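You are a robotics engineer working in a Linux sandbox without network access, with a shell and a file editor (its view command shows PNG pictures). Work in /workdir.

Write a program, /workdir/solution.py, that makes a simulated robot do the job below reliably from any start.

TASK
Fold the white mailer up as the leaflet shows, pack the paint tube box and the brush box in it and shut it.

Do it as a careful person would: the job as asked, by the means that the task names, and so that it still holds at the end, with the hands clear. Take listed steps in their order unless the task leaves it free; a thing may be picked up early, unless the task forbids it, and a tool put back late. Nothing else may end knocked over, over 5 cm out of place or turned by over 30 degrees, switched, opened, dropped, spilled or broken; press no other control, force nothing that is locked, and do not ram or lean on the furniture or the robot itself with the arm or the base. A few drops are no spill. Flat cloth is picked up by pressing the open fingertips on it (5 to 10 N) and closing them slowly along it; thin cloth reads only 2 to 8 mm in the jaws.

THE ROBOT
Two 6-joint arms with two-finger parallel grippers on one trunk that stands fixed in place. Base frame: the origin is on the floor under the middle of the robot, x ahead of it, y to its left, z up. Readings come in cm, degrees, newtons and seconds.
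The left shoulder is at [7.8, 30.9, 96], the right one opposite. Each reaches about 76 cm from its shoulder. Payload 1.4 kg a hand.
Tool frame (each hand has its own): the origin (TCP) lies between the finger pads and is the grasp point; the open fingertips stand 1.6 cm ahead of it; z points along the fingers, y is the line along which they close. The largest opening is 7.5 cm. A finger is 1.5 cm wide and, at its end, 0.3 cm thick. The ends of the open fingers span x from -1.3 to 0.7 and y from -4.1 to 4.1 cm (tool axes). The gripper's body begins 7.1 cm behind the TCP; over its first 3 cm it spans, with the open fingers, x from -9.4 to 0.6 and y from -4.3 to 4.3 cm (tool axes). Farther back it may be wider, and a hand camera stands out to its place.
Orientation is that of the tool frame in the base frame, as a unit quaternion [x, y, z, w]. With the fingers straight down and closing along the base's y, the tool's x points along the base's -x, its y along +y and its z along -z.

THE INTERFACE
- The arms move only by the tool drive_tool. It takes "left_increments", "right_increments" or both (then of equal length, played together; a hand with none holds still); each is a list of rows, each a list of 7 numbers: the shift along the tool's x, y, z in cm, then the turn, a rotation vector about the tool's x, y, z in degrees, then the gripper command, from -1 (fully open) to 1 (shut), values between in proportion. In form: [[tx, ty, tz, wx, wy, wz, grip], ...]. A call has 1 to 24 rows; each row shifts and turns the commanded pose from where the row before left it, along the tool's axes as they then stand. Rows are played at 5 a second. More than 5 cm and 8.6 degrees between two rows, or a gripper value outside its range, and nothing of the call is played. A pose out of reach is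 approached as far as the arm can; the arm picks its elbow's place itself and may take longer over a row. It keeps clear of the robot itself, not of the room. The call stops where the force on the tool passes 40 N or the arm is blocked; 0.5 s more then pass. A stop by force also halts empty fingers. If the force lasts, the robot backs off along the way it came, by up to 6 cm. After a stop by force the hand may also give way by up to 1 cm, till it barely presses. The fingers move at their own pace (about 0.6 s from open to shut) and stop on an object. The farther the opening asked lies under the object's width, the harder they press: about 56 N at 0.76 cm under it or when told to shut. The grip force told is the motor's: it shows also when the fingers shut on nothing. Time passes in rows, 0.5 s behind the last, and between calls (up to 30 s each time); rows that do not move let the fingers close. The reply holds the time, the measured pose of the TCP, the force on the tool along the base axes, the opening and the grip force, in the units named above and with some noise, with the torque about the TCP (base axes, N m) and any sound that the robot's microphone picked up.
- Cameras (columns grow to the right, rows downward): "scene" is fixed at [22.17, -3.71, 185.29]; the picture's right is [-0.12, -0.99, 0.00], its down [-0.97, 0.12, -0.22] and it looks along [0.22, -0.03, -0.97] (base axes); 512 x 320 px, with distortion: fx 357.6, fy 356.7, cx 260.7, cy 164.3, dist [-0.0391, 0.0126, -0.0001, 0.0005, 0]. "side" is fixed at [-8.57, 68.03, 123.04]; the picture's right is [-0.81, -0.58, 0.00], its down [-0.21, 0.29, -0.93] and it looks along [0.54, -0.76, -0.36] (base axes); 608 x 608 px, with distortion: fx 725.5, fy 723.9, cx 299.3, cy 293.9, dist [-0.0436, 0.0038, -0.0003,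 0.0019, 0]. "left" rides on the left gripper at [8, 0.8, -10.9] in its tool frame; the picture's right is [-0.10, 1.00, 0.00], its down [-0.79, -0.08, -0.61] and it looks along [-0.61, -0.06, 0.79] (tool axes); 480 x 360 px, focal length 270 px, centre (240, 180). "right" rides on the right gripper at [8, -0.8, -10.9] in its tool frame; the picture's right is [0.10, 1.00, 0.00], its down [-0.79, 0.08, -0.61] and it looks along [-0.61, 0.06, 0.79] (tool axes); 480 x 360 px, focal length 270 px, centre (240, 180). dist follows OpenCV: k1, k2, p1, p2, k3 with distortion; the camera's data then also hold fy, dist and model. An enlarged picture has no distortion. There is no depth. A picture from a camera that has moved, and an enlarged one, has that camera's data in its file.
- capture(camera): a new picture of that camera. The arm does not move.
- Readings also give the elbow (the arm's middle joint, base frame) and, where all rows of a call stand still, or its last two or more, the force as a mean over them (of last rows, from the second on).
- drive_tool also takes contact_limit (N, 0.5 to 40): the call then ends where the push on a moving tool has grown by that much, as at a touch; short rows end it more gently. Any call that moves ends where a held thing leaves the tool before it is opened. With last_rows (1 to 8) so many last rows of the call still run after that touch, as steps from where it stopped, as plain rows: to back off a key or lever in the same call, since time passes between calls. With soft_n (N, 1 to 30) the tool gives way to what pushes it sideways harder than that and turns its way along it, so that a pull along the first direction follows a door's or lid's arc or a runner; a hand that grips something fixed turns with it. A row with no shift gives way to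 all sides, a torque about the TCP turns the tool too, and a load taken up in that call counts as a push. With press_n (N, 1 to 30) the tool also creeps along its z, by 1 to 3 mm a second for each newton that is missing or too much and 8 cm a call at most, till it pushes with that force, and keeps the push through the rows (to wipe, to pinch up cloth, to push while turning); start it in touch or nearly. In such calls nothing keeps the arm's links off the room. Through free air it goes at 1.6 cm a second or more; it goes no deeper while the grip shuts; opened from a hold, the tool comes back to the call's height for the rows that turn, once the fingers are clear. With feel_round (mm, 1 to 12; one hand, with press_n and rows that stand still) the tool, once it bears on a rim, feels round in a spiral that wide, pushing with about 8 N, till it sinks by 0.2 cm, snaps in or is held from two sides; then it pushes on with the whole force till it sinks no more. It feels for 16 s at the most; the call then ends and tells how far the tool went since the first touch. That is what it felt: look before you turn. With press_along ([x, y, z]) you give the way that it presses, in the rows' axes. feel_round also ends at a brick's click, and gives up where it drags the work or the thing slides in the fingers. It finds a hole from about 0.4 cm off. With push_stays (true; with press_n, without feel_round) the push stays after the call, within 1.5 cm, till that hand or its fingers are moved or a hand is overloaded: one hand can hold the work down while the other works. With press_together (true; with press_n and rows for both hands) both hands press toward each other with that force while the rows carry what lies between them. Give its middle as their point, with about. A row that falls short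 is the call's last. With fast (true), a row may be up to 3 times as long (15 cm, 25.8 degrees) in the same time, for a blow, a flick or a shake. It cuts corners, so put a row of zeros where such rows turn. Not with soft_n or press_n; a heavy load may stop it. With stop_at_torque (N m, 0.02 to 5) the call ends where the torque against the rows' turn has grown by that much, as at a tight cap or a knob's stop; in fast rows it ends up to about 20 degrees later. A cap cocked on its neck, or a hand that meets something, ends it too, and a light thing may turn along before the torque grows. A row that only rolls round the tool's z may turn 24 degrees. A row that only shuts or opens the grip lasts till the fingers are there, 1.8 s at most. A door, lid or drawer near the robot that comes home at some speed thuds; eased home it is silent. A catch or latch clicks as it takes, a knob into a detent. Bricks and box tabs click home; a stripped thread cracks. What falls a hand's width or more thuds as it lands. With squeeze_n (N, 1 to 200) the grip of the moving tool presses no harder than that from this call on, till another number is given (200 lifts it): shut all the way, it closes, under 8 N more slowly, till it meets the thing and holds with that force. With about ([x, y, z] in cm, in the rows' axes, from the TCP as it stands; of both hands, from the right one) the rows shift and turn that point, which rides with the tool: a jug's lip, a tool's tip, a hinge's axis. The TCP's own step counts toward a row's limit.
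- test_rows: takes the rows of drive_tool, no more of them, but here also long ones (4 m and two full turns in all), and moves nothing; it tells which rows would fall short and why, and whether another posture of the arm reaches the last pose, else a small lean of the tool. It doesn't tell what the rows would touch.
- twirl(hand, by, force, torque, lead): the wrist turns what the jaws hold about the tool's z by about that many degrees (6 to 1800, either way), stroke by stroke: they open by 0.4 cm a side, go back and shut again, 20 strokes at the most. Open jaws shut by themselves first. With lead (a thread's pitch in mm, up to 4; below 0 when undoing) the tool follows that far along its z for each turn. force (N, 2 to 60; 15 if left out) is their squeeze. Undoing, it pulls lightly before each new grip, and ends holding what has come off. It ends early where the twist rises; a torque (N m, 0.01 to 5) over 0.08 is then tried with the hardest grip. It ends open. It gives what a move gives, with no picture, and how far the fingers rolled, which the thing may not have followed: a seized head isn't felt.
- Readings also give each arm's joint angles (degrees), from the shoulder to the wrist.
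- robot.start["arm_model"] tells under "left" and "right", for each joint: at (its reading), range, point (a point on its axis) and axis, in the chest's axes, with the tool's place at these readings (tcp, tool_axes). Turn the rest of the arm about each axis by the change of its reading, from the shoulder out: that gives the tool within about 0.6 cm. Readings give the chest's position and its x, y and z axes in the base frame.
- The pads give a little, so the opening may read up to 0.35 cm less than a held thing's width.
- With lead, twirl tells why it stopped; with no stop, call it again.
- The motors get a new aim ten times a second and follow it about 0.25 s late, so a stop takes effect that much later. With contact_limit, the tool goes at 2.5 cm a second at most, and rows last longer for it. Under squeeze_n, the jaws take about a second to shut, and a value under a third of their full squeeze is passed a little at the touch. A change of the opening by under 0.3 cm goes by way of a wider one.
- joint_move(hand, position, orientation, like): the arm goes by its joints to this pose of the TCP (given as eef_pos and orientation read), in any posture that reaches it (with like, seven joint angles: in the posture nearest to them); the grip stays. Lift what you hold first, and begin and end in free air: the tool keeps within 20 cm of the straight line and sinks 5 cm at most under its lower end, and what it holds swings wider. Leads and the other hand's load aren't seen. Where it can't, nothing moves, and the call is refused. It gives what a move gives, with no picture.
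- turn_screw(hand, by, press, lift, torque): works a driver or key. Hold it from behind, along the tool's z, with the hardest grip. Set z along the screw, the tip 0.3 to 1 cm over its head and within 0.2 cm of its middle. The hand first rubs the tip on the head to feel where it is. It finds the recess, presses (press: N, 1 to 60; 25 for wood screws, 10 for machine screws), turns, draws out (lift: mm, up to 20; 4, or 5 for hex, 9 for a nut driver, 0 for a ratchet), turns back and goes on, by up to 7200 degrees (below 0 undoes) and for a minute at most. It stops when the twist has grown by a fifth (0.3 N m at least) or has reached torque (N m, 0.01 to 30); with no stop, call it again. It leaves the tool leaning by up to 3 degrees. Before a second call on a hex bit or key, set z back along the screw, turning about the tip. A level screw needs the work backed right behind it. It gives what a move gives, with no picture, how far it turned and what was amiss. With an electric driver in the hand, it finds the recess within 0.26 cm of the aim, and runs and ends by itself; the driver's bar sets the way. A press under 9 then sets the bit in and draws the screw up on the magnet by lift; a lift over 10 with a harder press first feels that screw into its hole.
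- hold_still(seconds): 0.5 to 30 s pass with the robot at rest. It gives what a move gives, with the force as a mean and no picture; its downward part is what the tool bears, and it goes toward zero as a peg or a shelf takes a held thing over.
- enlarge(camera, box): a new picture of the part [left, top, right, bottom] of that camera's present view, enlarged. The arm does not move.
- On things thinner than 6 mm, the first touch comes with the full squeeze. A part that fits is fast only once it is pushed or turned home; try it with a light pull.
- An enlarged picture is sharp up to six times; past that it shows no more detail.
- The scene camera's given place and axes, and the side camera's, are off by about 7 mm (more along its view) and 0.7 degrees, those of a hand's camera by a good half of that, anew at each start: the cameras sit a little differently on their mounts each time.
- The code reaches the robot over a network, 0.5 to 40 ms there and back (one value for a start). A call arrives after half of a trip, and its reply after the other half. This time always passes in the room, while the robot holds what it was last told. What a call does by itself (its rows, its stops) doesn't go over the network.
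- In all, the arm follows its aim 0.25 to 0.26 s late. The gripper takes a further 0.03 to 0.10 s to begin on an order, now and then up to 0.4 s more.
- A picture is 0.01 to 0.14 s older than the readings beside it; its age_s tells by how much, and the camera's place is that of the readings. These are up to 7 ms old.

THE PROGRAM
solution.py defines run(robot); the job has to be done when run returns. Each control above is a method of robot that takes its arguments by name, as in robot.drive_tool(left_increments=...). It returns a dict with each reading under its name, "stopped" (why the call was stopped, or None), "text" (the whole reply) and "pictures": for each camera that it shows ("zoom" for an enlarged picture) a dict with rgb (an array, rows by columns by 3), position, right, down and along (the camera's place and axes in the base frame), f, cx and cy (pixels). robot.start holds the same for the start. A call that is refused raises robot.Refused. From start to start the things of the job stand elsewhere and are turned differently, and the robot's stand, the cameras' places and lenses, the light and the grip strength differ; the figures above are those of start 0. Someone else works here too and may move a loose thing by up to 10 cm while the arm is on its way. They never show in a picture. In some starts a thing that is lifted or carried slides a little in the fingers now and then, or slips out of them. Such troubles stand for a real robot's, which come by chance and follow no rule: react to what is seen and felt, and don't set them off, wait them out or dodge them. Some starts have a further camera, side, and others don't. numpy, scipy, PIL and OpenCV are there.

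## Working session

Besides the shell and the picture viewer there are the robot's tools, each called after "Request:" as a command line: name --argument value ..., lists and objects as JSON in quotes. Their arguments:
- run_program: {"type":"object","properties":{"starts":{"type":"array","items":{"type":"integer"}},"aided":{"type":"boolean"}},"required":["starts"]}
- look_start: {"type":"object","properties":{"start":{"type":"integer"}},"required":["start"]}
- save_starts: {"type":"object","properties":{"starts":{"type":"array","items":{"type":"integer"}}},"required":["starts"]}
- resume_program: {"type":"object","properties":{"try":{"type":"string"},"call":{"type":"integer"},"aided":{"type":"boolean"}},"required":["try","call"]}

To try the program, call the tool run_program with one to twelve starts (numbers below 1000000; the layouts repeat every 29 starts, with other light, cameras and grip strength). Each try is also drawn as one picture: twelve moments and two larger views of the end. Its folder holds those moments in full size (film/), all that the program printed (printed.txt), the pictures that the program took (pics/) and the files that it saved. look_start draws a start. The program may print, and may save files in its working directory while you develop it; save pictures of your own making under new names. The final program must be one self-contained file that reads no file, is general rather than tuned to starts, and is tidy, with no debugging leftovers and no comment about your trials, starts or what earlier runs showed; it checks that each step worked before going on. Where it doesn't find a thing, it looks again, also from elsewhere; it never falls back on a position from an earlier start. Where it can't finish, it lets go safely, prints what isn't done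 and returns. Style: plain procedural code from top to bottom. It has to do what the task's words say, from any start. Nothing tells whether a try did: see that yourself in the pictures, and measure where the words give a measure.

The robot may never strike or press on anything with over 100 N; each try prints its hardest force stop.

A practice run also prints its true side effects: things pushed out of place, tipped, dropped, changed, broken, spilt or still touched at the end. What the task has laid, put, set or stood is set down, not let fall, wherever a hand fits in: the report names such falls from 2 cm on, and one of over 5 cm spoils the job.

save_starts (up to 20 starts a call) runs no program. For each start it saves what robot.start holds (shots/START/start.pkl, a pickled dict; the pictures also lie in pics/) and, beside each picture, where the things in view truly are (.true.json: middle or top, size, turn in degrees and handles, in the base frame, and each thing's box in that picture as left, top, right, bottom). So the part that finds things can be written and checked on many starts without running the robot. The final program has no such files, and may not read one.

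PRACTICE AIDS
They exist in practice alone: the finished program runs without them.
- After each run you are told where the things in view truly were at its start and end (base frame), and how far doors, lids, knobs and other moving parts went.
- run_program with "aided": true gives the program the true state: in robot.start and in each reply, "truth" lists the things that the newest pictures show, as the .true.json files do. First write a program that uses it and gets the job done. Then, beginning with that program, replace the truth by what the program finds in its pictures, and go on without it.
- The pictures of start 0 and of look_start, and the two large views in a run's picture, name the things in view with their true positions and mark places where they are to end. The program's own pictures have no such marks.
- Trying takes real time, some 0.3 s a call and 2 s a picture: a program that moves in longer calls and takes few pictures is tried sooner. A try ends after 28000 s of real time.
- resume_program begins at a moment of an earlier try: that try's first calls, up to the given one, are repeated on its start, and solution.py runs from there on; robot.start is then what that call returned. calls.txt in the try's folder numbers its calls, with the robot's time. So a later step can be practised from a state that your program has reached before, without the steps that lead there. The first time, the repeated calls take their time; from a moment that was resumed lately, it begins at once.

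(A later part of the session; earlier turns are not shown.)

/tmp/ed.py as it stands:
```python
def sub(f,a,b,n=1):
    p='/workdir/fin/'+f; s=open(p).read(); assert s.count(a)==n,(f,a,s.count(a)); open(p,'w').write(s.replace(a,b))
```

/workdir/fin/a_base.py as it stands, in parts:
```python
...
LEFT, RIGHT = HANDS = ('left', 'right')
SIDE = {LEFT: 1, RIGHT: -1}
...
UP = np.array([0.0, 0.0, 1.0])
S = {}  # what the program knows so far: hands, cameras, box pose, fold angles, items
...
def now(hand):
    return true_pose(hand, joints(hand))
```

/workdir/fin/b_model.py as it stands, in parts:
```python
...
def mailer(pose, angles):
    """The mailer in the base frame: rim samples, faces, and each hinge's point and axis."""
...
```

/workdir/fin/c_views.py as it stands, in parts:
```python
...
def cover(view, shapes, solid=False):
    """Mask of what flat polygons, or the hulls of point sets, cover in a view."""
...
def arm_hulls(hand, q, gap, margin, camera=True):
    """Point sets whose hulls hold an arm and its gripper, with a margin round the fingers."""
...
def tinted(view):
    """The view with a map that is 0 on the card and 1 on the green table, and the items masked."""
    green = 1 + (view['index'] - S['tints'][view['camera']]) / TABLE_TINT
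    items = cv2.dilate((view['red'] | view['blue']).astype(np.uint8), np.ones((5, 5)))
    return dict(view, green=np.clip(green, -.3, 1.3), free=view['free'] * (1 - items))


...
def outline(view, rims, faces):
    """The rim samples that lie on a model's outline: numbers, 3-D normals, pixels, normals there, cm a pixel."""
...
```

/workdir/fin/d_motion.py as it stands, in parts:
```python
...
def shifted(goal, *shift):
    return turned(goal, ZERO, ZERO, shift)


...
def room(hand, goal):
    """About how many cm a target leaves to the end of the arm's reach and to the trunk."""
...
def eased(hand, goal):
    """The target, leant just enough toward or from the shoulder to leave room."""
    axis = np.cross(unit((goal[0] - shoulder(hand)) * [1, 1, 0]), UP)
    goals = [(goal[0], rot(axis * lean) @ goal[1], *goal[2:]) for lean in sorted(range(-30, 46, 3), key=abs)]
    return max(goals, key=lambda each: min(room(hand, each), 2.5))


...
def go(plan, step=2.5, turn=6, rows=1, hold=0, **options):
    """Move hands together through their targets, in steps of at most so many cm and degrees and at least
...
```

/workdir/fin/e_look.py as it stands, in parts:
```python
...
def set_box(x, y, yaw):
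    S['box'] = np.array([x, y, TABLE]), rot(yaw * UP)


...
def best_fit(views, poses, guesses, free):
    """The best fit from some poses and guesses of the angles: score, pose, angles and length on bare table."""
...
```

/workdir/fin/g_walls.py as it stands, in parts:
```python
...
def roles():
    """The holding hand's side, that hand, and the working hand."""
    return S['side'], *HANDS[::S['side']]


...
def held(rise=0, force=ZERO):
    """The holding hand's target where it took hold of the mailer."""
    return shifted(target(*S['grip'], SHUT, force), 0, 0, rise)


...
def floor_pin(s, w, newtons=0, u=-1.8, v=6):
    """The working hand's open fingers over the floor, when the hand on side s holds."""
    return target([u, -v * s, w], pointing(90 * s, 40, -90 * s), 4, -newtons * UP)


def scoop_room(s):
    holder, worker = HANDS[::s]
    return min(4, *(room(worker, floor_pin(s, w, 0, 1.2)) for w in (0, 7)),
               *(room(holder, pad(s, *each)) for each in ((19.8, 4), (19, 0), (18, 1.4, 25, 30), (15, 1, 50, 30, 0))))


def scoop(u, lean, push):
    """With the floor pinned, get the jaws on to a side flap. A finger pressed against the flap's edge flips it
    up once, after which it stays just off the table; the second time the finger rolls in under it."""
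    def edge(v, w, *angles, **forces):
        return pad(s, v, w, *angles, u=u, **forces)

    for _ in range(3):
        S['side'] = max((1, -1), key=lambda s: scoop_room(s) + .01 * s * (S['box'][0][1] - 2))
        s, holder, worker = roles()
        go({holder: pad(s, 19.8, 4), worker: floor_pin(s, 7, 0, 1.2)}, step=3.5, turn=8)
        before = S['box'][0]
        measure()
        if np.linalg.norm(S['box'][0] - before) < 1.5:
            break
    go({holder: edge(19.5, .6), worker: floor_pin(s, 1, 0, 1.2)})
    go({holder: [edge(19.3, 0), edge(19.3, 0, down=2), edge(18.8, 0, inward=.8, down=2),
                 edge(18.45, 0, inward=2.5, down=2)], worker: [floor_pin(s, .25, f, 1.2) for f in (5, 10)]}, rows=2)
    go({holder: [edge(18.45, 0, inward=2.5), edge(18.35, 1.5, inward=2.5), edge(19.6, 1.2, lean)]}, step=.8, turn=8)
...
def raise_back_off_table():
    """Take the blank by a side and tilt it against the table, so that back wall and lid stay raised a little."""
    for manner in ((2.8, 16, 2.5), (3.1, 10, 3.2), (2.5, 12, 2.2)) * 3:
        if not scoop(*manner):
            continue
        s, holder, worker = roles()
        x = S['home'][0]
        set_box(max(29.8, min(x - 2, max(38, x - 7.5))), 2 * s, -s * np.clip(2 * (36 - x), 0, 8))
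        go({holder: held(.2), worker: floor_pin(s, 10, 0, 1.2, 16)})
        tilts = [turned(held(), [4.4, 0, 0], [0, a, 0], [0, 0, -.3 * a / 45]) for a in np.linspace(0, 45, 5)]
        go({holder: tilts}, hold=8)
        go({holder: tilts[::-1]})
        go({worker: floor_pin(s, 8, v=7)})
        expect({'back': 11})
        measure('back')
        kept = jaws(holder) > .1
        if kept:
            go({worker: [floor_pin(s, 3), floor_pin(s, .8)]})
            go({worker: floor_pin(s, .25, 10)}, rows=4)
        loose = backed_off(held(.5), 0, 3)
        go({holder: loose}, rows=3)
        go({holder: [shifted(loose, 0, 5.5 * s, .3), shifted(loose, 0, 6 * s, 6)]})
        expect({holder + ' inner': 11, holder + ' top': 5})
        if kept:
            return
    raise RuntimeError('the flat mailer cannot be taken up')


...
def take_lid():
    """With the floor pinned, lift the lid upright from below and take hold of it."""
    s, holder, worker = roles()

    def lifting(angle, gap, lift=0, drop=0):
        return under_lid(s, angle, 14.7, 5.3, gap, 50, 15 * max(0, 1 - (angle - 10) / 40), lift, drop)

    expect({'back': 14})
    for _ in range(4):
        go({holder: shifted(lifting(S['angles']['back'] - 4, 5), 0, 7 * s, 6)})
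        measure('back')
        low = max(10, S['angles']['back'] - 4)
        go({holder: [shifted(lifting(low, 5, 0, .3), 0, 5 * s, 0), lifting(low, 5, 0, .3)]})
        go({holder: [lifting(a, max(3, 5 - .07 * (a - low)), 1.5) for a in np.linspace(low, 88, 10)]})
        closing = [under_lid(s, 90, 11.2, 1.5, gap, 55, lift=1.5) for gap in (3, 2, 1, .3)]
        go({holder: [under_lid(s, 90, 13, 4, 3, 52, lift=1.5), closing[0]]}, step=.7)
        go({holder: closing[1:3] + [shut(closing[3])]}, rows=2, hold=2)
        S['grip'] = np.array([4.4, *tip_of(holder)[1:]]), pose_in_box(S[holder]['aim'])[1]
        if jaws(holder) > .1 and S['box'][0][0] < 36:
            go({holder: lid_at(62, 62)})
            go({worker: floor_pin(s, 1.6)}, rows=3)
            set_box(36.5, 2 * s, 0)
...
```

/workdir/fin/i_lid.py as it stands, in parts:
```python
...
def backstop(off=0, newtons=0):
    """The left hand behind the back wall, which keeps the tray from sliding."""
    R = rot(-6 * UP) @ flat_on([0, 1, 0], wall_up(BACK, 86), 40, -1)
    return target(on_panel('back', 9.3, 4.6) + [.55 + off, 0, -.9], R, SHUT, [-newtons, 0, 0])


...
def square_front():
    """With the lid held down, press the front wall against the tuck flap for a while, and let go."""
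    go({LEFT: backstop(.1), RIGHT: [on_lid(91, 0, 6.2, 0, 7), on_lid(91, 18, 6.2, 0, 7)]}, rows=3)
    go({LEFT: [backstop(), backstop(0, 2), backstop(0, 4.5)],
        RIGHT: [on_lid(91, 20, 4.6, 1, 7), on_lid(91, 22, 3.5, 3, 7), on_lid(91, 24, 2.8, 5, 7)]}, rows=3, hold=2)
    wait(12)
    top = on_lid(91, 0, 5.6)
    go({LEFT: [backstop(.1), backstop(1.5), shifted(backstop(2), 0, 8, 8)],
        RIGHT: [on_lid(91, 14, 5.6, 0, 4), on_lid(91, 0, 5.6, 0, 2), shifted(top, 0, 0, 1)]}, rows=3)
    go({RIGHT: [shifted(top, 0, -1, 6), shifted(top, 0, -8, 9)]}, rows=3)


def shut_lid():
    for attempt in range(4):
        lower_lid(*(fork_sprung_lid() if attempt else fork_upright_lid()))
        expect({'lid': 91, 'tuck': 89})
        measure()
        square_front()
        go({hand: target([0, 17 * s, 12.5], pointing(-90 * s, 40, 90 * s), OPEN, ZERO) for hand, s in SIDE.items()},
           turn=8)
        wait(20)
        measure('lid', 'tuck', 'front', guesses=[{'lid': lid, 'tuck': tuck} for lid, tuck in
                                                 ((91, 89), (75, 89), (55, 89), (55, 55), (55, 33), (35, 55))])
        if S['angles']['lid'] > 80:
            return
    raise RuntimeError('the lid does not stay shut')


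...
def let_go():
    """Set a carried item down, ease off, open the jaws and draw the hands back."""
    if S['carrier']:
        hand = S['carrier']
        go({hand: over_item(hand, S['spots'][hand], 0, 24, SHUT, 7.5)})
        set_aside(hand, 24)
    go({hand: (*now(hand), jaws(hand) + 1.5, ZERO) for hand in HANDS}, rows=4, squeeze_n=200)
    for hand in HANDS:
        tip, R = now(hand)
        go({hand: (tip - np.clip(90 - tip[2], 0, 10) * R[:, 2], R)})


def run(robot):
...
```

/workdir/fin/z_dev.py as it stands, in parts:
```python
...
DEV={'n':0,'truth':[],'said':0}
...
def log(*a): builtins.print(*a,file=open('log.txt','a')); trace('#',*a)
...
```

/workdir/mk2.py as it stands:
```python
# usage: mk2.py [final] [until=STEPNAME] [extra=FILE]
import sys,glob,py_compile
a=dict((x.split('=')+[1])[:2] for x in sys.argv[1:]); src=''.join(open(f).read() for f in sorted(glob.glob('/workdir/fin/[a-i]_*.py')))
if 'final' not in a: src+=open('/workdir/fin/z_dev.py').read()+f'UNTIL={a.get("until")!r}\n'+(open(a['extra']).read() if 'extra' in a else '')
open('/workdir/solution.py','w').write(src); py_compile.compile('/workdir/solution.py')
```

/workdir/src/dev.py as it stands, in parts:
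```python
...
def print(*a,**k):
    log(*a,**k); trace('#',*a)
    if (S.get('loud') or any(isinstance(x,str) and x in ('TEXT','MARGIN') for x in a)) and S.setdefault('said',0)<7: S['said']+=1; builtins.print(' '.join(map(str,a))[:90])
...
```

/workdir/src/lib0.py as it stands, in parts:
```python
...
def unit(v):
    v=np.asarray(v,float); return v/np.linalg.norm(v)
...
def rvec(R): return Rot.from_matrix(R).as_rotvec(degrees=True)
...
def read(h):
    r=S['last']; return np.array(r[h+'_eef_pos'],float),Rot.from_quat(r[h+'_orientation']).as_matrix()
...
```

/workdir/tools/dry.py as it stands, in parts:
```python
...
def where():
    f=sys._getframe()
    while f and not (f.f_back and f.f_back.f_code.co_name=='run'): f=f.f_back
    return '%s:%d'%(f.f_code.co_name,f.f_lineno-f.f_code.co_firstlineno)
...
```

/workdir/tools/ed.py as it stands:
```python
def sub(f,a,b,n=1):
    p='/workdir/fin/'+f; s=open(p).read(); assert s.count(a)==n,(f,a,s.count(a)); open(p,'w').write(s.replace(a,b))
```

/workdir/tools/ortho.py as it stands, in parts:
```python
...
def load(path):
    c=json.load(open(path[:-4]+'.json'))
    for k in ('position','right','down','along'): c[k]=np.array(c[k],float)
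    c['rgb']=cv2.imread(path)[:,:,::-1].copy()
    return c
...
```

```bash
cd /workdir; export OMP_NUM_THREADS=1; cat > /tmp/e3.py <<'E'
exec(open('/workdir/tools/ed.py').read())
sub('g_walls.py','''def scoop(u, lean, push):''','''def set_flat_station(s):
    """Plan the flat blank to lie where the hand on side s has room to take it and tilt it."""
    x = S['home'][0]
    set_box(max(29.8, min(x - 2, max(38, x - 7.5))), 2 * s, -s * np.clip(2 * (36 - x), 0, 8))


def slide_blank(s):
    """Slide the flat blank to its station under the fingertips of both hands."""
    def pins(w, newtons=0):
        return {hand: eased(hand, floor_pin(-side, w, newtons)) for hand, side in SIDE.items()}

    go(pins(7), step=3.5, turn=8)
    go(pins(1))
    go(pins(.25, 6), rows=3)
    set_flat_station(s)
    go(pins(.25, 6), step=.8, turn=3)
    go(pins(1), rows=3)
    go(pins(7))


def scoop(u, lean, push):''')
sub('g_walls.py','''    for _ in range(3):
        S['side'] = max((1, -1), key=lambda s: scoop_room(s) + .01 * s * (S['box'][0][1] - 2))
        s, holder, worker = roles()
''','''    for _ in range(4):
        S['side'] = max((1, -1), key=lambda s: scoop_room(s) + .01 * s * (S['box'][0][1] - 2))
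        s, holder, worker = roles()
        if scoop_room(s) < .8:
            slide_blank(s)
''')
sub('g_walls.py','''        x = S['home'][0]
        set_box(max(29.8, min(x - 2, max(38, x - 7.5))), 2 * s, -s * np.clip(2 * (36 - x), 0, 8))
        go({holder: held(.2)''','''        set_flat_station(s)
        go({holder: held(.2)''')
sub('i_lid.py',"backstop(1.5), shifted(backstop(2), 0, 8, 8)]","backstop(1.5), shifted(backstop(1.5), 0, 6, 2.5)]")
sub('i_lid.py',"    go({RIGHT: [shifted(top, 0, -1, 6), shifted(top, 0, -8, 9)]}, rows=3)","    go({LEFT: shifted(backstop(), -4, 10, 7), RIGHT: [shifted(top, 0, -1, 6), shifted(top, 0, -8, 9)]}, rows=3)")
E
python3 /tmp/e3.py;  python3 tools/dry2.py 28,-5,0 28,5,0 50,8,-21 50,-5,25 50,14,-27 50,14,25 50,-5,-25 50,3,0 46,-5,23 47,14,-18 49,4,1
cat > tools/fv.py <<'E'
# load fin code + dumps; draw overlays
import glob,sys,pickle
exec(''.join(open(f).read() for f in sorted(glob.glob('/workdir/fin/[a-i]_*.py'))))
np.set_printoptions(precision=1,suppress=True,linewidth=200)
TN={'front wall':'front','back wall':'back','lid':'lid','tuck flap':'tuck'}
for _w in HANDS:
    for _a,_b in (('front ear',)*2,('back ear',)*2,('outer wall','outer'),('wall top','top'),('inner wall','inner'),('lid wing','wing')): TN[_w+' '+_a]=_w+' '+_b
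def ld(path):
    D=pickle.load(open(path,'rb')); S.clear(); S.update(D['S']); out=[]
    for v in D['views']:
        v['rgb']=cv2.imdecode(v['rgb'],1)
        red,green,blue=cv2.split(cv2.GaussianBlur(v['rgb'].astype(np.float32),(0,0),.7))
        v['index']=np.where(red<246,(green-red)/(green+red+40),-1); v['red']=red>1.55*np.maximum(green,blue)+8; v['blue']=(blue>1.25*red+8)&(blue>1.05*green+4)
        c=v['camera']; hulls=[h for hand,arm in v['arms'].items() for h in arm_hulls(hand,*arm,.15 if hand==c else .6,hand!=c)]
        v['free']=1-cover(v,hulls,solid=True).astype(np.float32); out.append(tinted(v) if c in S['tints'] else v)
    D['views']=out; D['T']={TN[t['name'][13:]]:t['now'] for t in D['truth'] if t['name'][13:] in TN and 'now' in t}
    return D
def overlay(v,pose,angles,col=(255,0,0)):
    im=v['rgb'].copy(); rims,faces,_=mailer(pose,angles); px=outline(v,rims,faces)[2]
    for p in px: cv2.circle(im,tuple(((p-.5)*16).astype(int).tolist()),14,col,-1,cv2.LINE_AA,4)
    return im
def save(name,ims,cols=3,w=400):
    ims=[cv2.resize(i,(w,int(w*i.shape[0]/i.shape[1])),interpolation=cv2.INTER_AREA) for i in ims]; h=max(i.shape[0] for i in ims); cols=min(cols,len(ims))
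    M=np.full((h*((len(ims)+cols-1)//cols),w*cols,3),255,np.uint8)
    for k,i in enumerate(ims): M[k//cols*h:k//cols*h+i.shape[0],k%cols*w:k%cols*w+w]=i
    cv2.imwrite('/workdir/v/'+name+'.png',M[:,:,::-1])
if __name__=='__main__' and len(sys.argv)>2:
    ims=[]
    for a in sys.argv[2:]:
        run,tag=a.split(':'); D=ld(sorted(glob.glob(f'/workdir/runs/{run}/d*{tag}*.pkl'))[-1])
        sc,pose,ang,bare=best_fit(D['views'],[S['box']],D['guesses'],D['free']); print(a,round(sc),bare,{k:round(ang[k]) for k in D['free']})
        ims+=[overlay(v,pose,ang) for v in D['views']]
    save(sys.argv[1],ims)
E
python3 tools/fv.py a 066_start0:shut_lid9 066_start18:shut_lid9
```

```text
(28.0, -5.0, 0.0) first holder r
(28.0, 5.0, 0.0) first holder l
(50.0, 8.0, -21.0) first holder r 
    1.4 take_lid:13 r joint [12, 74, 28, 56, 43, -17] 
    0.6 fork_upright_lid:4 r joint [29, 74, 23, 62, 28, -19]
(50.0, -5.0, 25.0) first holder l 
    1.4 take_lid:13 l joint [12, 74, 28, 56, 43, -17] 
    0.6 fork_upright_lid:4 r joint [29, 74, 23, 62, 28, -19]
(50.0, 14.0, -27.0) first holder r 
    -0.9 slide_blank:5 l joint [3, 61, 51, 84, 54, -121] 
    1.4 take_lid:13 r joint [12, 74, 28, 56, 43, -17] 
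    0.6 fork_upright_lid:4 r joint [29, 74, 23, 62, 28, -19]
(50.0, 14.0, 25.0) first holder l 
    1.4 take_lid:13 l joint [12, 74, 28, 56, 43, -17] 
    0.6 fork_upright_lid:4 r joint [29, 74, 23, 62, 28, -19]
(50.0, -5.0, -25.0) first holder r 
    1.4 take_lid:13 r joint [12, 74, 28, 56, 43, -17] 
    0.6 fork_upright_lid:4 r joint [29, 74, 23, 62, 28, -19]
(50.0, 3.0, 0.0) first holder l 
    0.4 scoop:19 l joint [6, 81, 22, 82, 75, -10] 
    1.4 take_lid:13 l joint [12, 74, 28, 56, 43, -17] 
    0.6 fork_upright_lid:4 r joint [29, 74, 23, 62, 28, -19]
(46.0, -5.0, 23.0) first holder l
(47.0, 14.0, -18.0) first holder r
(49.0, 4.0, 1.0) first holder l
066_start0:shut_lid9 328 0.0 {'lid': 85, 'tuck': 89, 'front': 88}
066_start18:shut_lid9 387 0.0 {'lid': 85, 'tuck': 86, 'front': 89}
```

View /workdir/v/a.png

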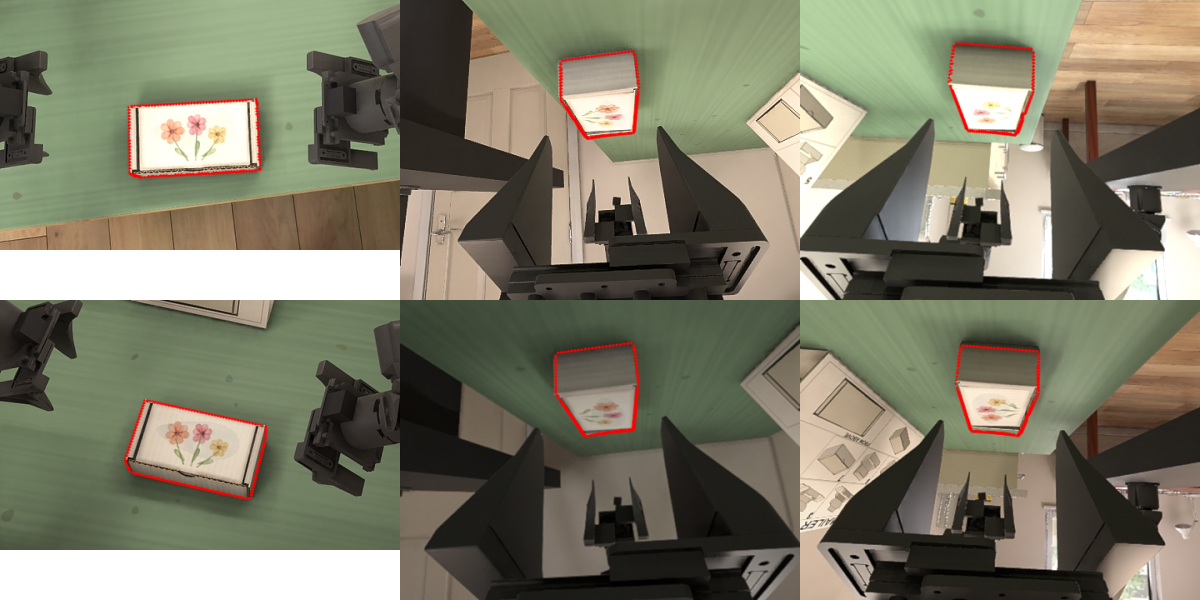

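```bash
cd /workdir; export OMP_NUM_THREADS=1; cat > /tmp/e4.py <<'E'
exec(open('/workdir/tools/ed.py').read())
sub('i_lid.py',"if S['angles']['lid'] > 80:","if S['angles']['lid'] > 82:")
sub('i_lid.py','''        tip, R = now(hand)
        go({hand: (tip - np.clip(90 - tip[2], 0, 10) * R[:, 2], R)})
''','''        tip, R = now(hand)
        ways = [(tip + length * unit(UP - R[:, 2]), R) for length in (12, 9, 6, 3)]
        go({hand: max(ways, key=lambda goal: min(room(hand, goal), 1))})
''')
E
python3 /tmp/e4.py
cat > /tmp/x1.py <<'E'
_sr=scoop_room; _sb=slide_blank
def scoop_room(s):
    r=_sr(s); return r/10 if S['home'][1]>7.5 and not DEV.get('slid') else r
def slide_blank(s):
    DEV['slid']=1; _sb(s); log('SLID',S['box'][0],rvec(S['box'][1])[2])
E
python3 mk2.py extra=/tmp/x1.py
```

```text
(no output)
```

Request:
run_program --starts '[14,60,36,33,45,32,41,48,30,34,40,42]' --aided true

```text
start 14: the program ran to its end; ended at 525 s after 343 calls; force stops 0; side effects: none; picture: runs/068_start14/film.png
truly, at the start (base frame, cm): white mailer middle [29.6, 8.1, 74.1], turned -100.0 degrees; paint tube box middle [43.0, -16.4, 76.0], turned 178.0 degrees; white mailer inside top [30.0, 8.0, 74.3], turned -100.0 degrees; brush box middle [43.7, 27.4, 75.5], turned -17.0 degrees; white mailer left inner wall middle [32.4, 24.2, 74.1], turned to -0.0 degrees (shut 90.0, open 0.0); white mailer left wall top middle [32.0, 21.5, 74.1], turned to -0.0 degrees (shut 90.0, open 0.0); white mailer left back ear middle [37.9, 16.7, 74.1], turned to 0.0 degrees (shut 90.0, open 0.0); white mailer left outer wall middle [31.5, 18.7, 74.1], turned to -0.0 degrees (shut 90.0, open 0.0); white mailer left lid wing middle [44.5, 14.6, 74.1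], turned to 0.0 degrees (shut 90.0, open 0.0); white mailer left front ear middle [24.7, 18.9, 74.1], turned to -0.0 degrees (shut 90.0, open 0.0); white mailer back wall middle [36.4, 6.9, 74.1], turned to -0.0 degrees (shut 90.0, open 0.0); white mailer lid middle [43.0, 5.8, 74.1], turned to -0.0 degrees (shut 90.0, open 0.0); white mailer front wall middle [22.9, 9.3, 74.1], turned to 0.0 degrees (shut 90.0, open 0.0); white mailer tuck flap middle [49.2, 4.7, 74.1], turned to -0.0 degrees (shut 90.0, open 0.0); mailer leaflet middle [66.0, 9.4, 87.3], turned -99.0 degrees; white mailer right back ear middle [34.5, -2.7, 74.1], turned to 0.0 degrees (shut 90.0, open 0.0)
truly, at the end (base frame, cm): white mailer middle [40.2, 6.2, 74.1], turned -91.0 degrees; paint tube box middle [38.3, 5.6, 76.3], turned -91.0 degrees; white mailer inside top [40.6, 6.2, 74.3], turned -91.0 degrees; brush box middle [41.0, 6.8, 75.8], turned -93.0 degrees; white mailer right wall top middle [40.0, -1.8, 79.1], turned to 83.6 degrees (shut 90.0, open 0.0); white mailer left wall top middle [40.4, 14.3, 79.1], turned to 83.8 degrees (shut 90.0, open 0.0); white mailer right outer wall middle [39.9, -2.1, 76.6], turned to 89.4 degrees (shut 90.0, open 0.0); white mailer left outer wall middle [40.4, 14.6, 76.6], turned to 89.4 degrees (shut 90.0, open 0.0); white mailer right inner wall middle [40.0, -1.4, 76.8], turned to 95.5 degrees (shut 90.0, open 0.0); white mailer right front ear middle [37.4, -1.7, 76.5], turned to 89.3 degrees (shut 90.0, open 0.0); white mailer right lid wing middle [40.1, -0.9, 77.1], turned to 93.6 degrees (shut 90.0, open 0.0); white mailer left back ear middle [42.9, 14.2, 76.4], turned to 89.3 degrees (shut 90.0, open 0.0); white mailer left inner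 wall middle [40.4, 13.9, 76.8], turned to 95.3 degrees (shut 90.0, open 0.0); white mailer right back ear middle [42.4, -1.8, 76.4], turned to 89.3 degrees (shut 90.0, open 0.0); white mailer left lid wing middle [40.5, 13.4, 77.1], turned to 92.8 degrees (shut 90.0, open 0.0); white mailer left front ear middle [37.8, 14.3, 76.5], turned to 89.3 degrees (shut 90.0, open 0.0)
truly, parts that move: white mailer left inner wall turns from 90 (shut) to 0 (open) degrees: -0 at the start, -0 to 109.7 on the way, 95.3 at the end; white mailer left wall top turns from 90 (shut) to 0 (open) degrees: -0 at the start, -1.1 to 94.7 on the way, 83.8 at the end; white mailer left back ear turns from 90 (shut) to 0 (open) degrees: 0 at the start, -11 to 172 on the way, 89.3 at the end; white mailer left outer wall turns from 90 (shut) to 0 (open) degrees: -0 at the start, -2.3 to 90.7 on the way, 89.4 at the end; white mailer left lid wing turns from 90 (shut) to 0 (open) degrees: 0 at the start, 0 to 172 on the way, 92.8 at the end; white mailer left front ear turns from 90 (shut) to 0 (open) degrees: -0 at the start, -1 to 172 on the way, 89.3 at the end; white mailer back wall turns from 90 (shut) to 0 (open) degrees: -0 at the start, -0 to 141.5 on the way, 91.2 at the end; white mailer lid turns from 90 (shut) to 0 (open) degrees: -0 at the start, -28.2 to 91.9 on the way, 91.9 at the end
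188 fold_flap:19 TEXT ['the left forearm leant on something, up to 5 N']
The mailer is folded, packed and shut.

start 60: the program ran to its end; ended at 610 s after 378 calls; force stops 0; side effects: none; picture: runs/068_start60/film.png
truly, at the start (base frame, cm): white mailer middle [48.6, 7.9, 74.1], turned -111.0 degrees; paint tube box middle [59.6, -8.8, 76.0], turned -159.0 degrees; white mailer inside top [48.9, 7.8, 74.3], turned -111.0 degrees; brush box middle [48.8, 35.7, 75.5], turned -42.0 degrees; white mailer right inner wall middle [42.8, -7.3, 74.1], turned to -0.0 degrees (shut 90.0, open 0.0); white mailer left front ear middle [45.8, 19.5, 74.1], turned to -0.0 degrees (shut 90.0, open 0.0); white mailer right wall top middle [43.8, -4.8, 74.1], turned to -0.0 degrees (shut 90.0, open 0.0)
truly, at the end (base frame, cm): white mailer middle [41.3, 5.8, 74.1], turned -91.0 degrees; paint tube box middle [40.8, 4.9, 76.3], turned -92.0 degrees; white mailer inside top [41.7, 5.8, 74.3], turned -91.0 degrees; brush box middle [43.0, 7.1, 75.8], turned -92.0 degrees; white mailer left lid wing middle [41.6, 13.0, 81.2], turned to 90.4 degrees (shut 90.0, open 0.0); white mailer left wall top middle [41.5, 13.8, 79.1], turned to 85.0 degrees (shut 90.0, open 0.0); white mailer left back ear middle [44.0, 13.8, 76.4], turned to 89.3 degrees (shut 90.0, open 0.0); white mailer left outer wall middle [41.5, 14.2, 76.6], turned to 89.4 degrees (shut 90.0, open 0.0); white mailer left inner wall middle [41.5, 13.5, 76.7], turned to 94.1 degrees (shut 90.0, open 0.0); white mailer left front ear middle [38.7, 13.9, 76.6], turned to 89.3 degrees (shut 90.0, open 0.0); white mailer right lid wing middle [41.4, -1.3, 81.1], turned to 93.3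 degrees (shut 90.0, open 0.0); white mailer lid middle [42.8, 5.8, 82.3], turned to 39.3 degrees (shut 90.0, open 0.0); white mailer tuck flap middle [38.3, 5.9, 84.4], turned to 80.2 degrees (shut 90.0, open 0.0); white mailer right wall top middle [41.2, -2.2, 79.1], turned to 78.6 degrees (shut 90.0, open 0.0); white mailer right outer wall middle [41.2, -2.5, 76.6], turned to 89.5 degrees (shut 90.0, open 0.0); white mailer right inner wall middle [41.2, -1.8, 76.8], turned to 100.4 degrees (shut 90.0, open 0.0)
truly, parts that move: white mailer right inner wall turns from 90 (shut) to 0 (open) degrees: -0 at the start, -0 to 111.6 on the way, 100.4 at the end; white mailer left front ear turns from 90 (shut) to 0 (open) degrees: -0 at the start, -5.6 to 172 on the way, 89.3 at the end; white mailer right wall top turns from 90 (shut) to 0 (open) degrees: -0 at the start, -0 to 91 on the way, 78.6 at the end; white mailer front wall turns from 90 (shut) to 0 (open) degrees: 0 at the start, 0 to 138.8 on the way, 84.6 at the end; white mailer right front ear turns from 90 (shut) to 0 (open) degrees: -0 at the start, -1 to 172 on the way, 89.4 at the end; white mailer left outer wall turns from 90 (shut) to 0 (open) degrees: -0 at the start, -0 to 90.6 on the way, 89.4 at the end; white mailer left wall top turns from 90 (shut) to 0 (open) degrees: -0 at the start, -0 to 86.7 on the way, 85 at the end; white mailer left inner wall turns from 90 (shut) to 0 (open) degrees: 0 at the start, 0 to 104.6 on the way, 94.1 at the end
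139 FLAP MISSED fold_ear:6
150 FLAP MISSED fold_ear:6
185 roll_side:19 TEXT ['stopped in row 12 (left hand): the arm was blocked; the commanded 
Stopped: the left hand cannot reach its place. Not done: shut the lid

start 36: the program ran to its end; ended at 522 s after 342 calls; force stops 0; side effects: none; picture: runs/068_start36/film.png
truly, at the start (base frame, cm): white mailer middle [28.4, 5.0, 74.1], turned -108.0 degrees; paint tube box middle [43.0, -14.7, 76.0], turned -134.0 degrees; white mailer inside top [28.8, 4.9, 74.3], turned -108.0 degrees; brush box middle [42.1, 26.5, 75.5], turned -48.0 degrees; white mailer left wall top middle [32.7, 17.9, 74.1], turned to -0.0 degrees (shut 90.0, open 0.0); white mailer left inner wall middle [33.5, 20.5, 74.1], turned to -0.0 degrees (shut 90.0, open 0.0); white mailer left outer wall middle [31.8, 15.2, 74.1], turned to -0.0 degrees (shut 90.0, open 0.0); white mailer left back ear middle [37.8, 12.2, 74.1], turned to 0.0 degrees (shut 90.0, open 0.0); white mailer left front ear middle [25.1, 16.4, 74.1], turned to -0.0 degrees (shut 90.0, open 0.0); white mailer left lid wing middle [44.1, 9.2, 74.1], turned to 0.0 degrees (shut 90.0, open 0.0); white mailer back wall middle [34.9, 2.8, 74.1], turned to -0.0 degrees (shut 90.0, open 0.0); white mailer front wall middle [21.9, 7.1, 74.1], turned to 0.0 degrees (shut 90.0, open 0.0); white mailer lid middle [41.3, 0.7, 74.1], turned to -0.0 degrees (shut 90.0, open 0.0); white mailer tuck flap middle [47.3, -1.3, 74.1], turned to -0.0 degrees (shut 90.0, open 0.0); white mailer right back ear middle [31.7, -6.5, 74.1], turned to 0.0 degrees (shut 90.0, open 0.0); white mailer right outer wall middle [25.0, -5.3, 74.1], turned to -0.0 degrees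 (shut 90.0, open 0.0)
truly, at the end (base frame, cm): white mailer middle [41.9, 5.9, 74.1], turned -93.0 degrees; paint tube box middle [40.3, 5.1, 76.3], turned -95.0 degrees; white mailer inside top [42.3, 5.9, 74.3], turned -93.0 degrees; brush box middle [43.0, 6.2, 75.8], turned -96.0 degrees; white mailer left wall top middle [42.3, 13.9, 79.0], turned to 92.3 degrees (shut 90.0, open 0.0); white mailer right wall top middle [41.5, -2.1, 79.1], turned to 83.1 degrees (shut 90.0, open 0.0); white mailer left outer wall middle [42.4, 14.3, 76.6], turned to 89.4 degrees (shut 90.0, open 0.0); white mailer right outer wall middle [41.5, -2.4, 76.6], turned to 89.4 degrees (shut 90.0, open 0.0); white mailer left inner wall middle [42.3, 13.5, 76.7], turned to 86.9 degrees (shut 90.0, open 0.0); white mailer right inner wall middle [41.5, -1.7, 76.8], turned to 96.0 degrees (shut 90.0, open 0.0); white mailer left back ear middle [44.8, 13.8, 76.4], turned to 89.3 degrees (shut 90.0, open 0.0); white mailer left lid wing middle [42.4, 13.0, 77.1], turned to 93.9 degrees (shut 90.0, open 0.0); white mailer right front ear middle [38.9, -2.0, 76.5], turned to 89.3 degrees (shut 90.0, open 0.0); white mailer right lid wing middle [41.7, -1.2, 77.1], turned to 93.6 degrees (shut 90.0, open 0.0); white mailer left front ear middle [39.8, 14.0, 76.5], turned to 89.4 degrees (shut 90.0, open 0.0); white mailer right back ear middle [44.0, -2.2, 76.4], turned to 89.3 degrees (shut 90.0, open 0.0)
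truly, parts that move: white mailer left wall top turns from 90 (shut) to 0 (open) degrees: -0 at the start, -0 to 94.2 on the way, 92.3 at the end; white mailer left inner wall turns from 90 (shut) to 0 (open) degrees: -0 at the start, -0 to 109.3 on the way, 86.9 at the end; white mailer left outer wall turns from 90 (shut) to 0 (open) degrees: -0 at the start, -1.7 to 90.7 on the way, 89.4 at the end; white mailer left back ear turns from 90 (shut) to 0 (open) degrees: 0 at the start, -11.8 to 172.1 on the way, 89.3 at the end; white mailer left front ear turns from 90 (shut) to 0 (open) degrees: -0 at the start, -0.8 to 172.1 on the way, 89.4 at the end; white mailer left lid wing turns from 90 (shut) to 0 (open) degrees: 0 at the start, -1.4 to 172 on the way, 93.9 at the end; white mailer back wall turns from 90 (shut) to 0 (open) degrees: -0 at the start, -0 to 141.8 on the way, 91.3 at the end; white mailer front wall turns from 90 (shut) to 0 (open) degrees: 0 at the start, 0 to 141.9 on the way, 89.2 at the end
6 calibrate:9 TEXT ["right hand out of reach, approached as far as the arm can: row 6 (row
11 calibrate:9 TEXT ["right hand out of reach, approached as far as the arm can: row 7 (ro
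The mailer is folded, packed and shut.

start 33: the program ran to its end; ended at 559 s after 359 calls; force stops 2, the hardest at 40 N; side effects: none; picture: runs/068_start33/film.png
truly, at the start (base frame, cm): white mailer middle [32.0, 8.4, 74.1], turned -80.0 degrees; paint tube box middle [50.8, -8.7, 76.0], turned -134.0 degrees; white mailer inside top [32.4, 8.5, 74.3], turned -80.0 degrees; brush box middle [40.5, 28.4, 75.5], turned -17.0 degrees; white mailer left inner wall middle [29.1, 24.5, 74.1], turned to -0.0 degrees (shut 90.0, open 0.0); white mailer left wall top middle [29.6, 21.8, 74.1], turned to -0.0 degrees (shut 90.0, open 0.0); white mailer left outer wall middle [30.1, 19.1, 74.1], turned to -0.0 degrees (shut 90.0, open 0.0); white mailer left back ear middle [36.8, 19.3, 74.1], turned to 0.0 degrees (shut 90.0, open 0.0); white mailer left front ear middle [23.7, 17.0, 74.1], turned to -0.0 degrees (shut 90.0, open 0.0); white mailer left lid wing middle [43.8, 19.6, 74.1], turned to 0.0 degrees (shut 90.0, open 0.0); white mailer back wall middle [38.7, 9.6, 74.1], turned to -0.0 degrees (shut 90.0, open 0.0); white mailer front wall middle [25.2, 7.3, 74.1], turned to 0.0 degrees (shut 90.0, open 0.0); white mailer lid middle [45.3, 10.8, 74.1], turned to -0.0 degrees (shut 90.0, open 0.0); white mailer tuck flap middle [51.5, 11.9, 74.1], turned to -0.0 degrees (shut 90.0, open 0.0); white mailer right back ear middle [40.3, -0.1, 74.1], turned to 0.0 degrees (shut 90.0, open 0.0); white mailer right outer wall middle [33.8, -2.2, 74.1], turned to -0.0 degrees (shut 90.0, open 0.0)
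truly, at the end (base frame, cm): white mailer middle [34.2, 5.0, 74.1], turned -84.0 degrees; paint tube box middle [33.6, 4.2, 75.5], turned -84.0 degrees; white mailer inside top [34.6, 5.0, 74.3], turned -84.0 degrees; brush box middle [36.8, 6.0, 74.9], turned -84.0 degrees; white mailer right lid wing middle [36.1, -1.9, 82.4], turned to 92.9 degrees (shut 90.0, open 0.0); white mailer left lid wing middle [34.6, 12.1, 82.5], turned to 98.0 degrees (shut 90.0, open 0.0); white mailer left wall top middle [33.4, 13.0, 79.0], turned to 90.9 degrees (shut 90.0, open 0.0); white mailer right wall top middle [35.1, -3.0, 79.1], turned to 80.1 degrees (shut 90.0, open 0.0); white mailer tuck flap middle [33.4, 4.9, 86.7], turned to 75.3 degrees (shut 90.0, open 0.0); white mailer left back ear middle [35.8, 13.2, 76.4], turned to 89.3 degrees (shut 90.0, open 0.0); white mailer left outer wall middle [33.3, 13.3, 76.6], turned to 89.4 degrees (shut 90.0, open 0.0); white mailer left inner wall middle [33.4, 12.6, 76.7], turned to 88.3 degrees (shut 90.0, open 0.0); white mailer right outer wall middle [35.1, -3.3, 76.6], turned to 89.5 degrees (shut 90.0, open 0.0); white mailer right inner wall middle [35.0, -2.6, 76.8], turned to 98.9 degrees (shut 90.0, open 0.0); white mailer right back ear middle [37.5, -2.7, 76.4], turned to 89.3 degrees (shut 90.0, open 0.0); white mailer lid middle [37.0, 5.3, 83.0], turned to 19.0 degrees (shut 90.0, open 0.0)
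truly, parts that move: white mailer left inner wall turns from 90 (shut) to 0 (open) degrees: -0 at the start, -0 to 113.4 on the way, 88.3 at the end; white mailer left wall top turns from 90 (shut) to 0 (open) degrees: -0 at the start, -0 to 94.2 on the way, 90.9 at the end; white mailer left outer wall turns from 90 (shut) to 0 (open) degrees: -0 at the start, -0 to 90.8 on the way, 89.4 at the end; white mailer left back ear turns from 90 (shut) to 0 (open) degrees: 0 at the start, -1.2 to 172 on the way, 89.3 at the end; white mailer left front ear turns from 90 (shut) to 0 (open) degrees: -0 at the start, -11.6 to 172.1 on the way, 89.3 at the end; white mailer left lid wing turns from 90 (shut) to 0 (open) degrees: 0 at the start, 0 to 172 on the way, 98 at the end; white mailer back wall turns from 90 (shut) to 0 (open) degrees: -0 at the start, -0.2 to 142.1 on the way, 91.6 at the end; white mailer front wall turns from 90 (shut) to 0 (open) degrees: 0 at the start, 0 to 142.1 on the way, 85.3 at the end
40 slide_blank:9 TEXT ['stopped in row 4 (left hand): the force on the tool passed its lim
41 slide_blank:9 TEXT ['stopped in row 7 (left hand): the force on the tool passed its lim
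344 square_front:2 TEXT ['stopped in row 6 (right hand): the arm was blocked; the commande
345 square_front:2 TEXT ['stopped in row 12 (right hand): the arm was blocked; the command
Stopped: the left hand cannot reach its place. Not done: shut the lid

start 45: the program ran to its end; ended at 546 s after 351 calls; force stops 0; side effects: none; picture: runs/068_start45/film.png
truly, at the start (base frame, cm): white mailer middle [46.7, 13.9, 74.1], turned -108.0 degrees; paint tube box middle [63.0, -9.7, 76.0], turned -144.0 degrees; white mailer inside top [47.1, 13.8, 74.3], turned -108.0 degrees; brush box middle [63.8, 34.2, 75.5], turned 6.0 degrees; white mailer front wall middle [40.2, 16.0, 74.1], turned to 0.0 degrees (shut 90.0, open 0.0); white mailer left front ear middle [43.4, 25.3, 74.1], turned to -0.0 degrees (shut 90.0, open 0.0); white mailer right front ear middle [37.3, 6.6, 74.1], turned to -0.0 degrees (shut 90.0, open 0.0); white mailer left outer wall middle [50.1, 24.1, 74.1], turned to -0.0 degrees (shut 90.0, open 0.0); white mailer left wall top middle [50.9, 26.8, 74.1], turned to -0.0 degrees (shut 90.0, open 0.0); white mailer left inner wall middle [51.8, 29.4, 74.1], turned to -0.0 degrees (shut 90.0, open 0.0); white mailer right outer wall middle [43.3, 3.6, 74.1], turned to -0.0 degrees (shut 90.0, open 0.0); white mailer left back ear middle [56.1, 21.2, 74.1], turned to 0.0 degrees (shut 90.0, open 0.0); white mailer back wall middle [53.2, 11.7, 74.1], turned to -0.0 degrees (shut 90.0, open 0.0); white mailer right wall top middle [42.5, 1.0, 74.1], turned to -0.0 degrees (shut 90.0, open 0.0); white mailer right inner wall middle [41.6, -1.6, 74.1], turned to 0.0 degrees (shut 90.0, open 0.0); white mailer right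 back ear middle [50.0, 2.4, 74.1], turned to 0.0 degrees (shut 90.0, open 0.0)
truly, at the end (base frame, cm): white mailer middle [41.0, 5.7, 74.1], turned -91.0 degrees; paint tube box middle [39.5, 5.2, 76.3], turned -92.0 degrees; white mailer inside top [41.4, 5.7, 74.3], turned -91.0 degrees; brush box middle [42.0, 6.5, 75.8], turned -92.0 degrees; white mailer right wall top middle [40.9, -2.3, 79.1], turned to 79.3 degrees (shut 90.0, open 0.0); white mailer left wall top middle [41.2, 13.7, 79.1], turned to 83.1 degrees (shut 90.0, open 0.0); white mailer right outer wall middle [40.9, -2.6, 76.6], turned to 89.5 degrees (shut 90.0, open 0.0); white mailer left outer wall middle [41.2, 14.1, 76.6], turned to 89.4 degrees (shut 90.0, open 0.0); white mailer right inner wall middle [40.9, -1.9, 76.8], turned to 99.7 degrees (shut 90.0, open 0.0); white mailer left inner wall middle [41.2, 13.4, 76.8], turned to 96.0 degrees (shut 90.0, open 0.0); white mailer right front ear middle [38.3, -2.3, 76.5], turned to 89.3 degrees (shut 90.0, open 0.0); white mailer right lid wing middle [41.0, -1.4, 77.1], turned to 93.5 degrees (shut 90.0, open 0.0); white mailer left lid wing middle [41.2, 12.8, 77.1], turned to 92.7 degrees (shut 90.0, open 0.0); white mailer left back ear middle [43.6, 13.7, 76.4], turned to 89.3 degrees (shut 90.0, open 0.0); white mailer left front ear middle [38.6, 13.8, 76.5], turned to 89.3 degrees (shut 90.0, open 0.0); white mailer right back ear middle [43.4, -2.3, 76.4], turned to 89.3 degrees (shut 90.0, open 0.0)
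truly, parts that move: white mailer front wall turns from 90 (shut) to 0 (open) degrees: 0 at the start, 0 to 141.3 on the way, 88.5 at the end; white mailer left front ear turns from 90 (shut) to 0 (open) degrees: -0 at the start, -9.9 to 172 on the way, 89.3 at the end; white mailer right front ear turns from 90 (shut) to 0 (open) degrees: -0 at the start, -1 to 172 on the way, 89.3 at the end; white mailer left outer wall turns from 90 (shut) to 0 (open) degrees: -0 at the start, -0 to 90.5 on the way, 89.4 at the end; white mailer left wall top turns from 90 (shut) to 0 (open) degrees: -0 at the start, -0 to 91.1 on the way, 83.1 at the end; white mailer left inner wall turns from 90 (shut) to 0 (open) degrees: -0 at the start, -0 to 113 on the way, 96 at the end; white mailer right outer wall turns from 90 (shut) to 0 (open) degrees: -0 at the start, -1.1 to 90.8 on the way, 89.5 at the end; white mailer left back ear turns from 90 (shut) to 0 (open) degrees: 0 at the start, -10.1 to 172 on the way, 89.3 at the end
The mailer is folded, packed and shut.

start 32: the program ran to its end; ended at 592 s after 360 calls; force stops 0; side effects: none; picture: runs/068_start32/film.png
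truly, at the start (base frame, cm): white mailer middle [46.5, 9.5, 74.1], turned -102.0 degrees; paint tube box middle [61.1, -14.5, 76.0], turned -175.0 degrees; white mailer inside top [46.9, 9.4, 74.3], turned -102.0 degrees; brush box middle [62.3, 25.2, 75.5], turned -14.0 degrees; white mailer front wall middle [39.8, 10.9, 74.1], turned to 0.0 degrees (shut 90.0, open 0.0); white mailer left front ear middle [42.0, 20.5, 74.1], turned to -0.0 degrees (shut 90.0, open 0.0); white mailer right front ear middle [37.9, 1.2, 74.1], turned to -0.0 degrees (shut 90.0, open 0.0); white mailer left outer wall middle [48.7, 20.0, 74.1], turned to -0.0 degrees (shut 90.0, open 0.0); white mailer left wall top middle [49.3, 22.8, 74.1], turned to -0.0 degrees (shut 90.0, open 0.0); white mailer left inner wall middle [49.9, 25.4, 74.1], turned to -0.0 degrees (shut 90.0, open 0.0); white mailer right outer wall middle [44.3, -1.1, 74.1], turned to -0.0 degrees (shut 90.0, open 0.0); white mailer right wall top middle [43.7, -3.8, 74.1], turned to -0.0 degrees (shut 90.0, open 0.0); white mailer back wall middle [53.2, 8.0, 74.1], turned to -0.0 degrees (shut 90.0, open 0.0); white mailer left back ear middle [55.1, 17.7, 74.1], turned to 0.0 degrees (shut 90.0, open 0.0); white mailer right inner wall middle [43.1, -6.5, 74.1], turned to 0.0 degrees (shut 90.0, open 0.0); white mailer right back ear middle [51.0, -1.6, 74.1], turned to 0.0 degrees (shut 90.0, open 0.0)
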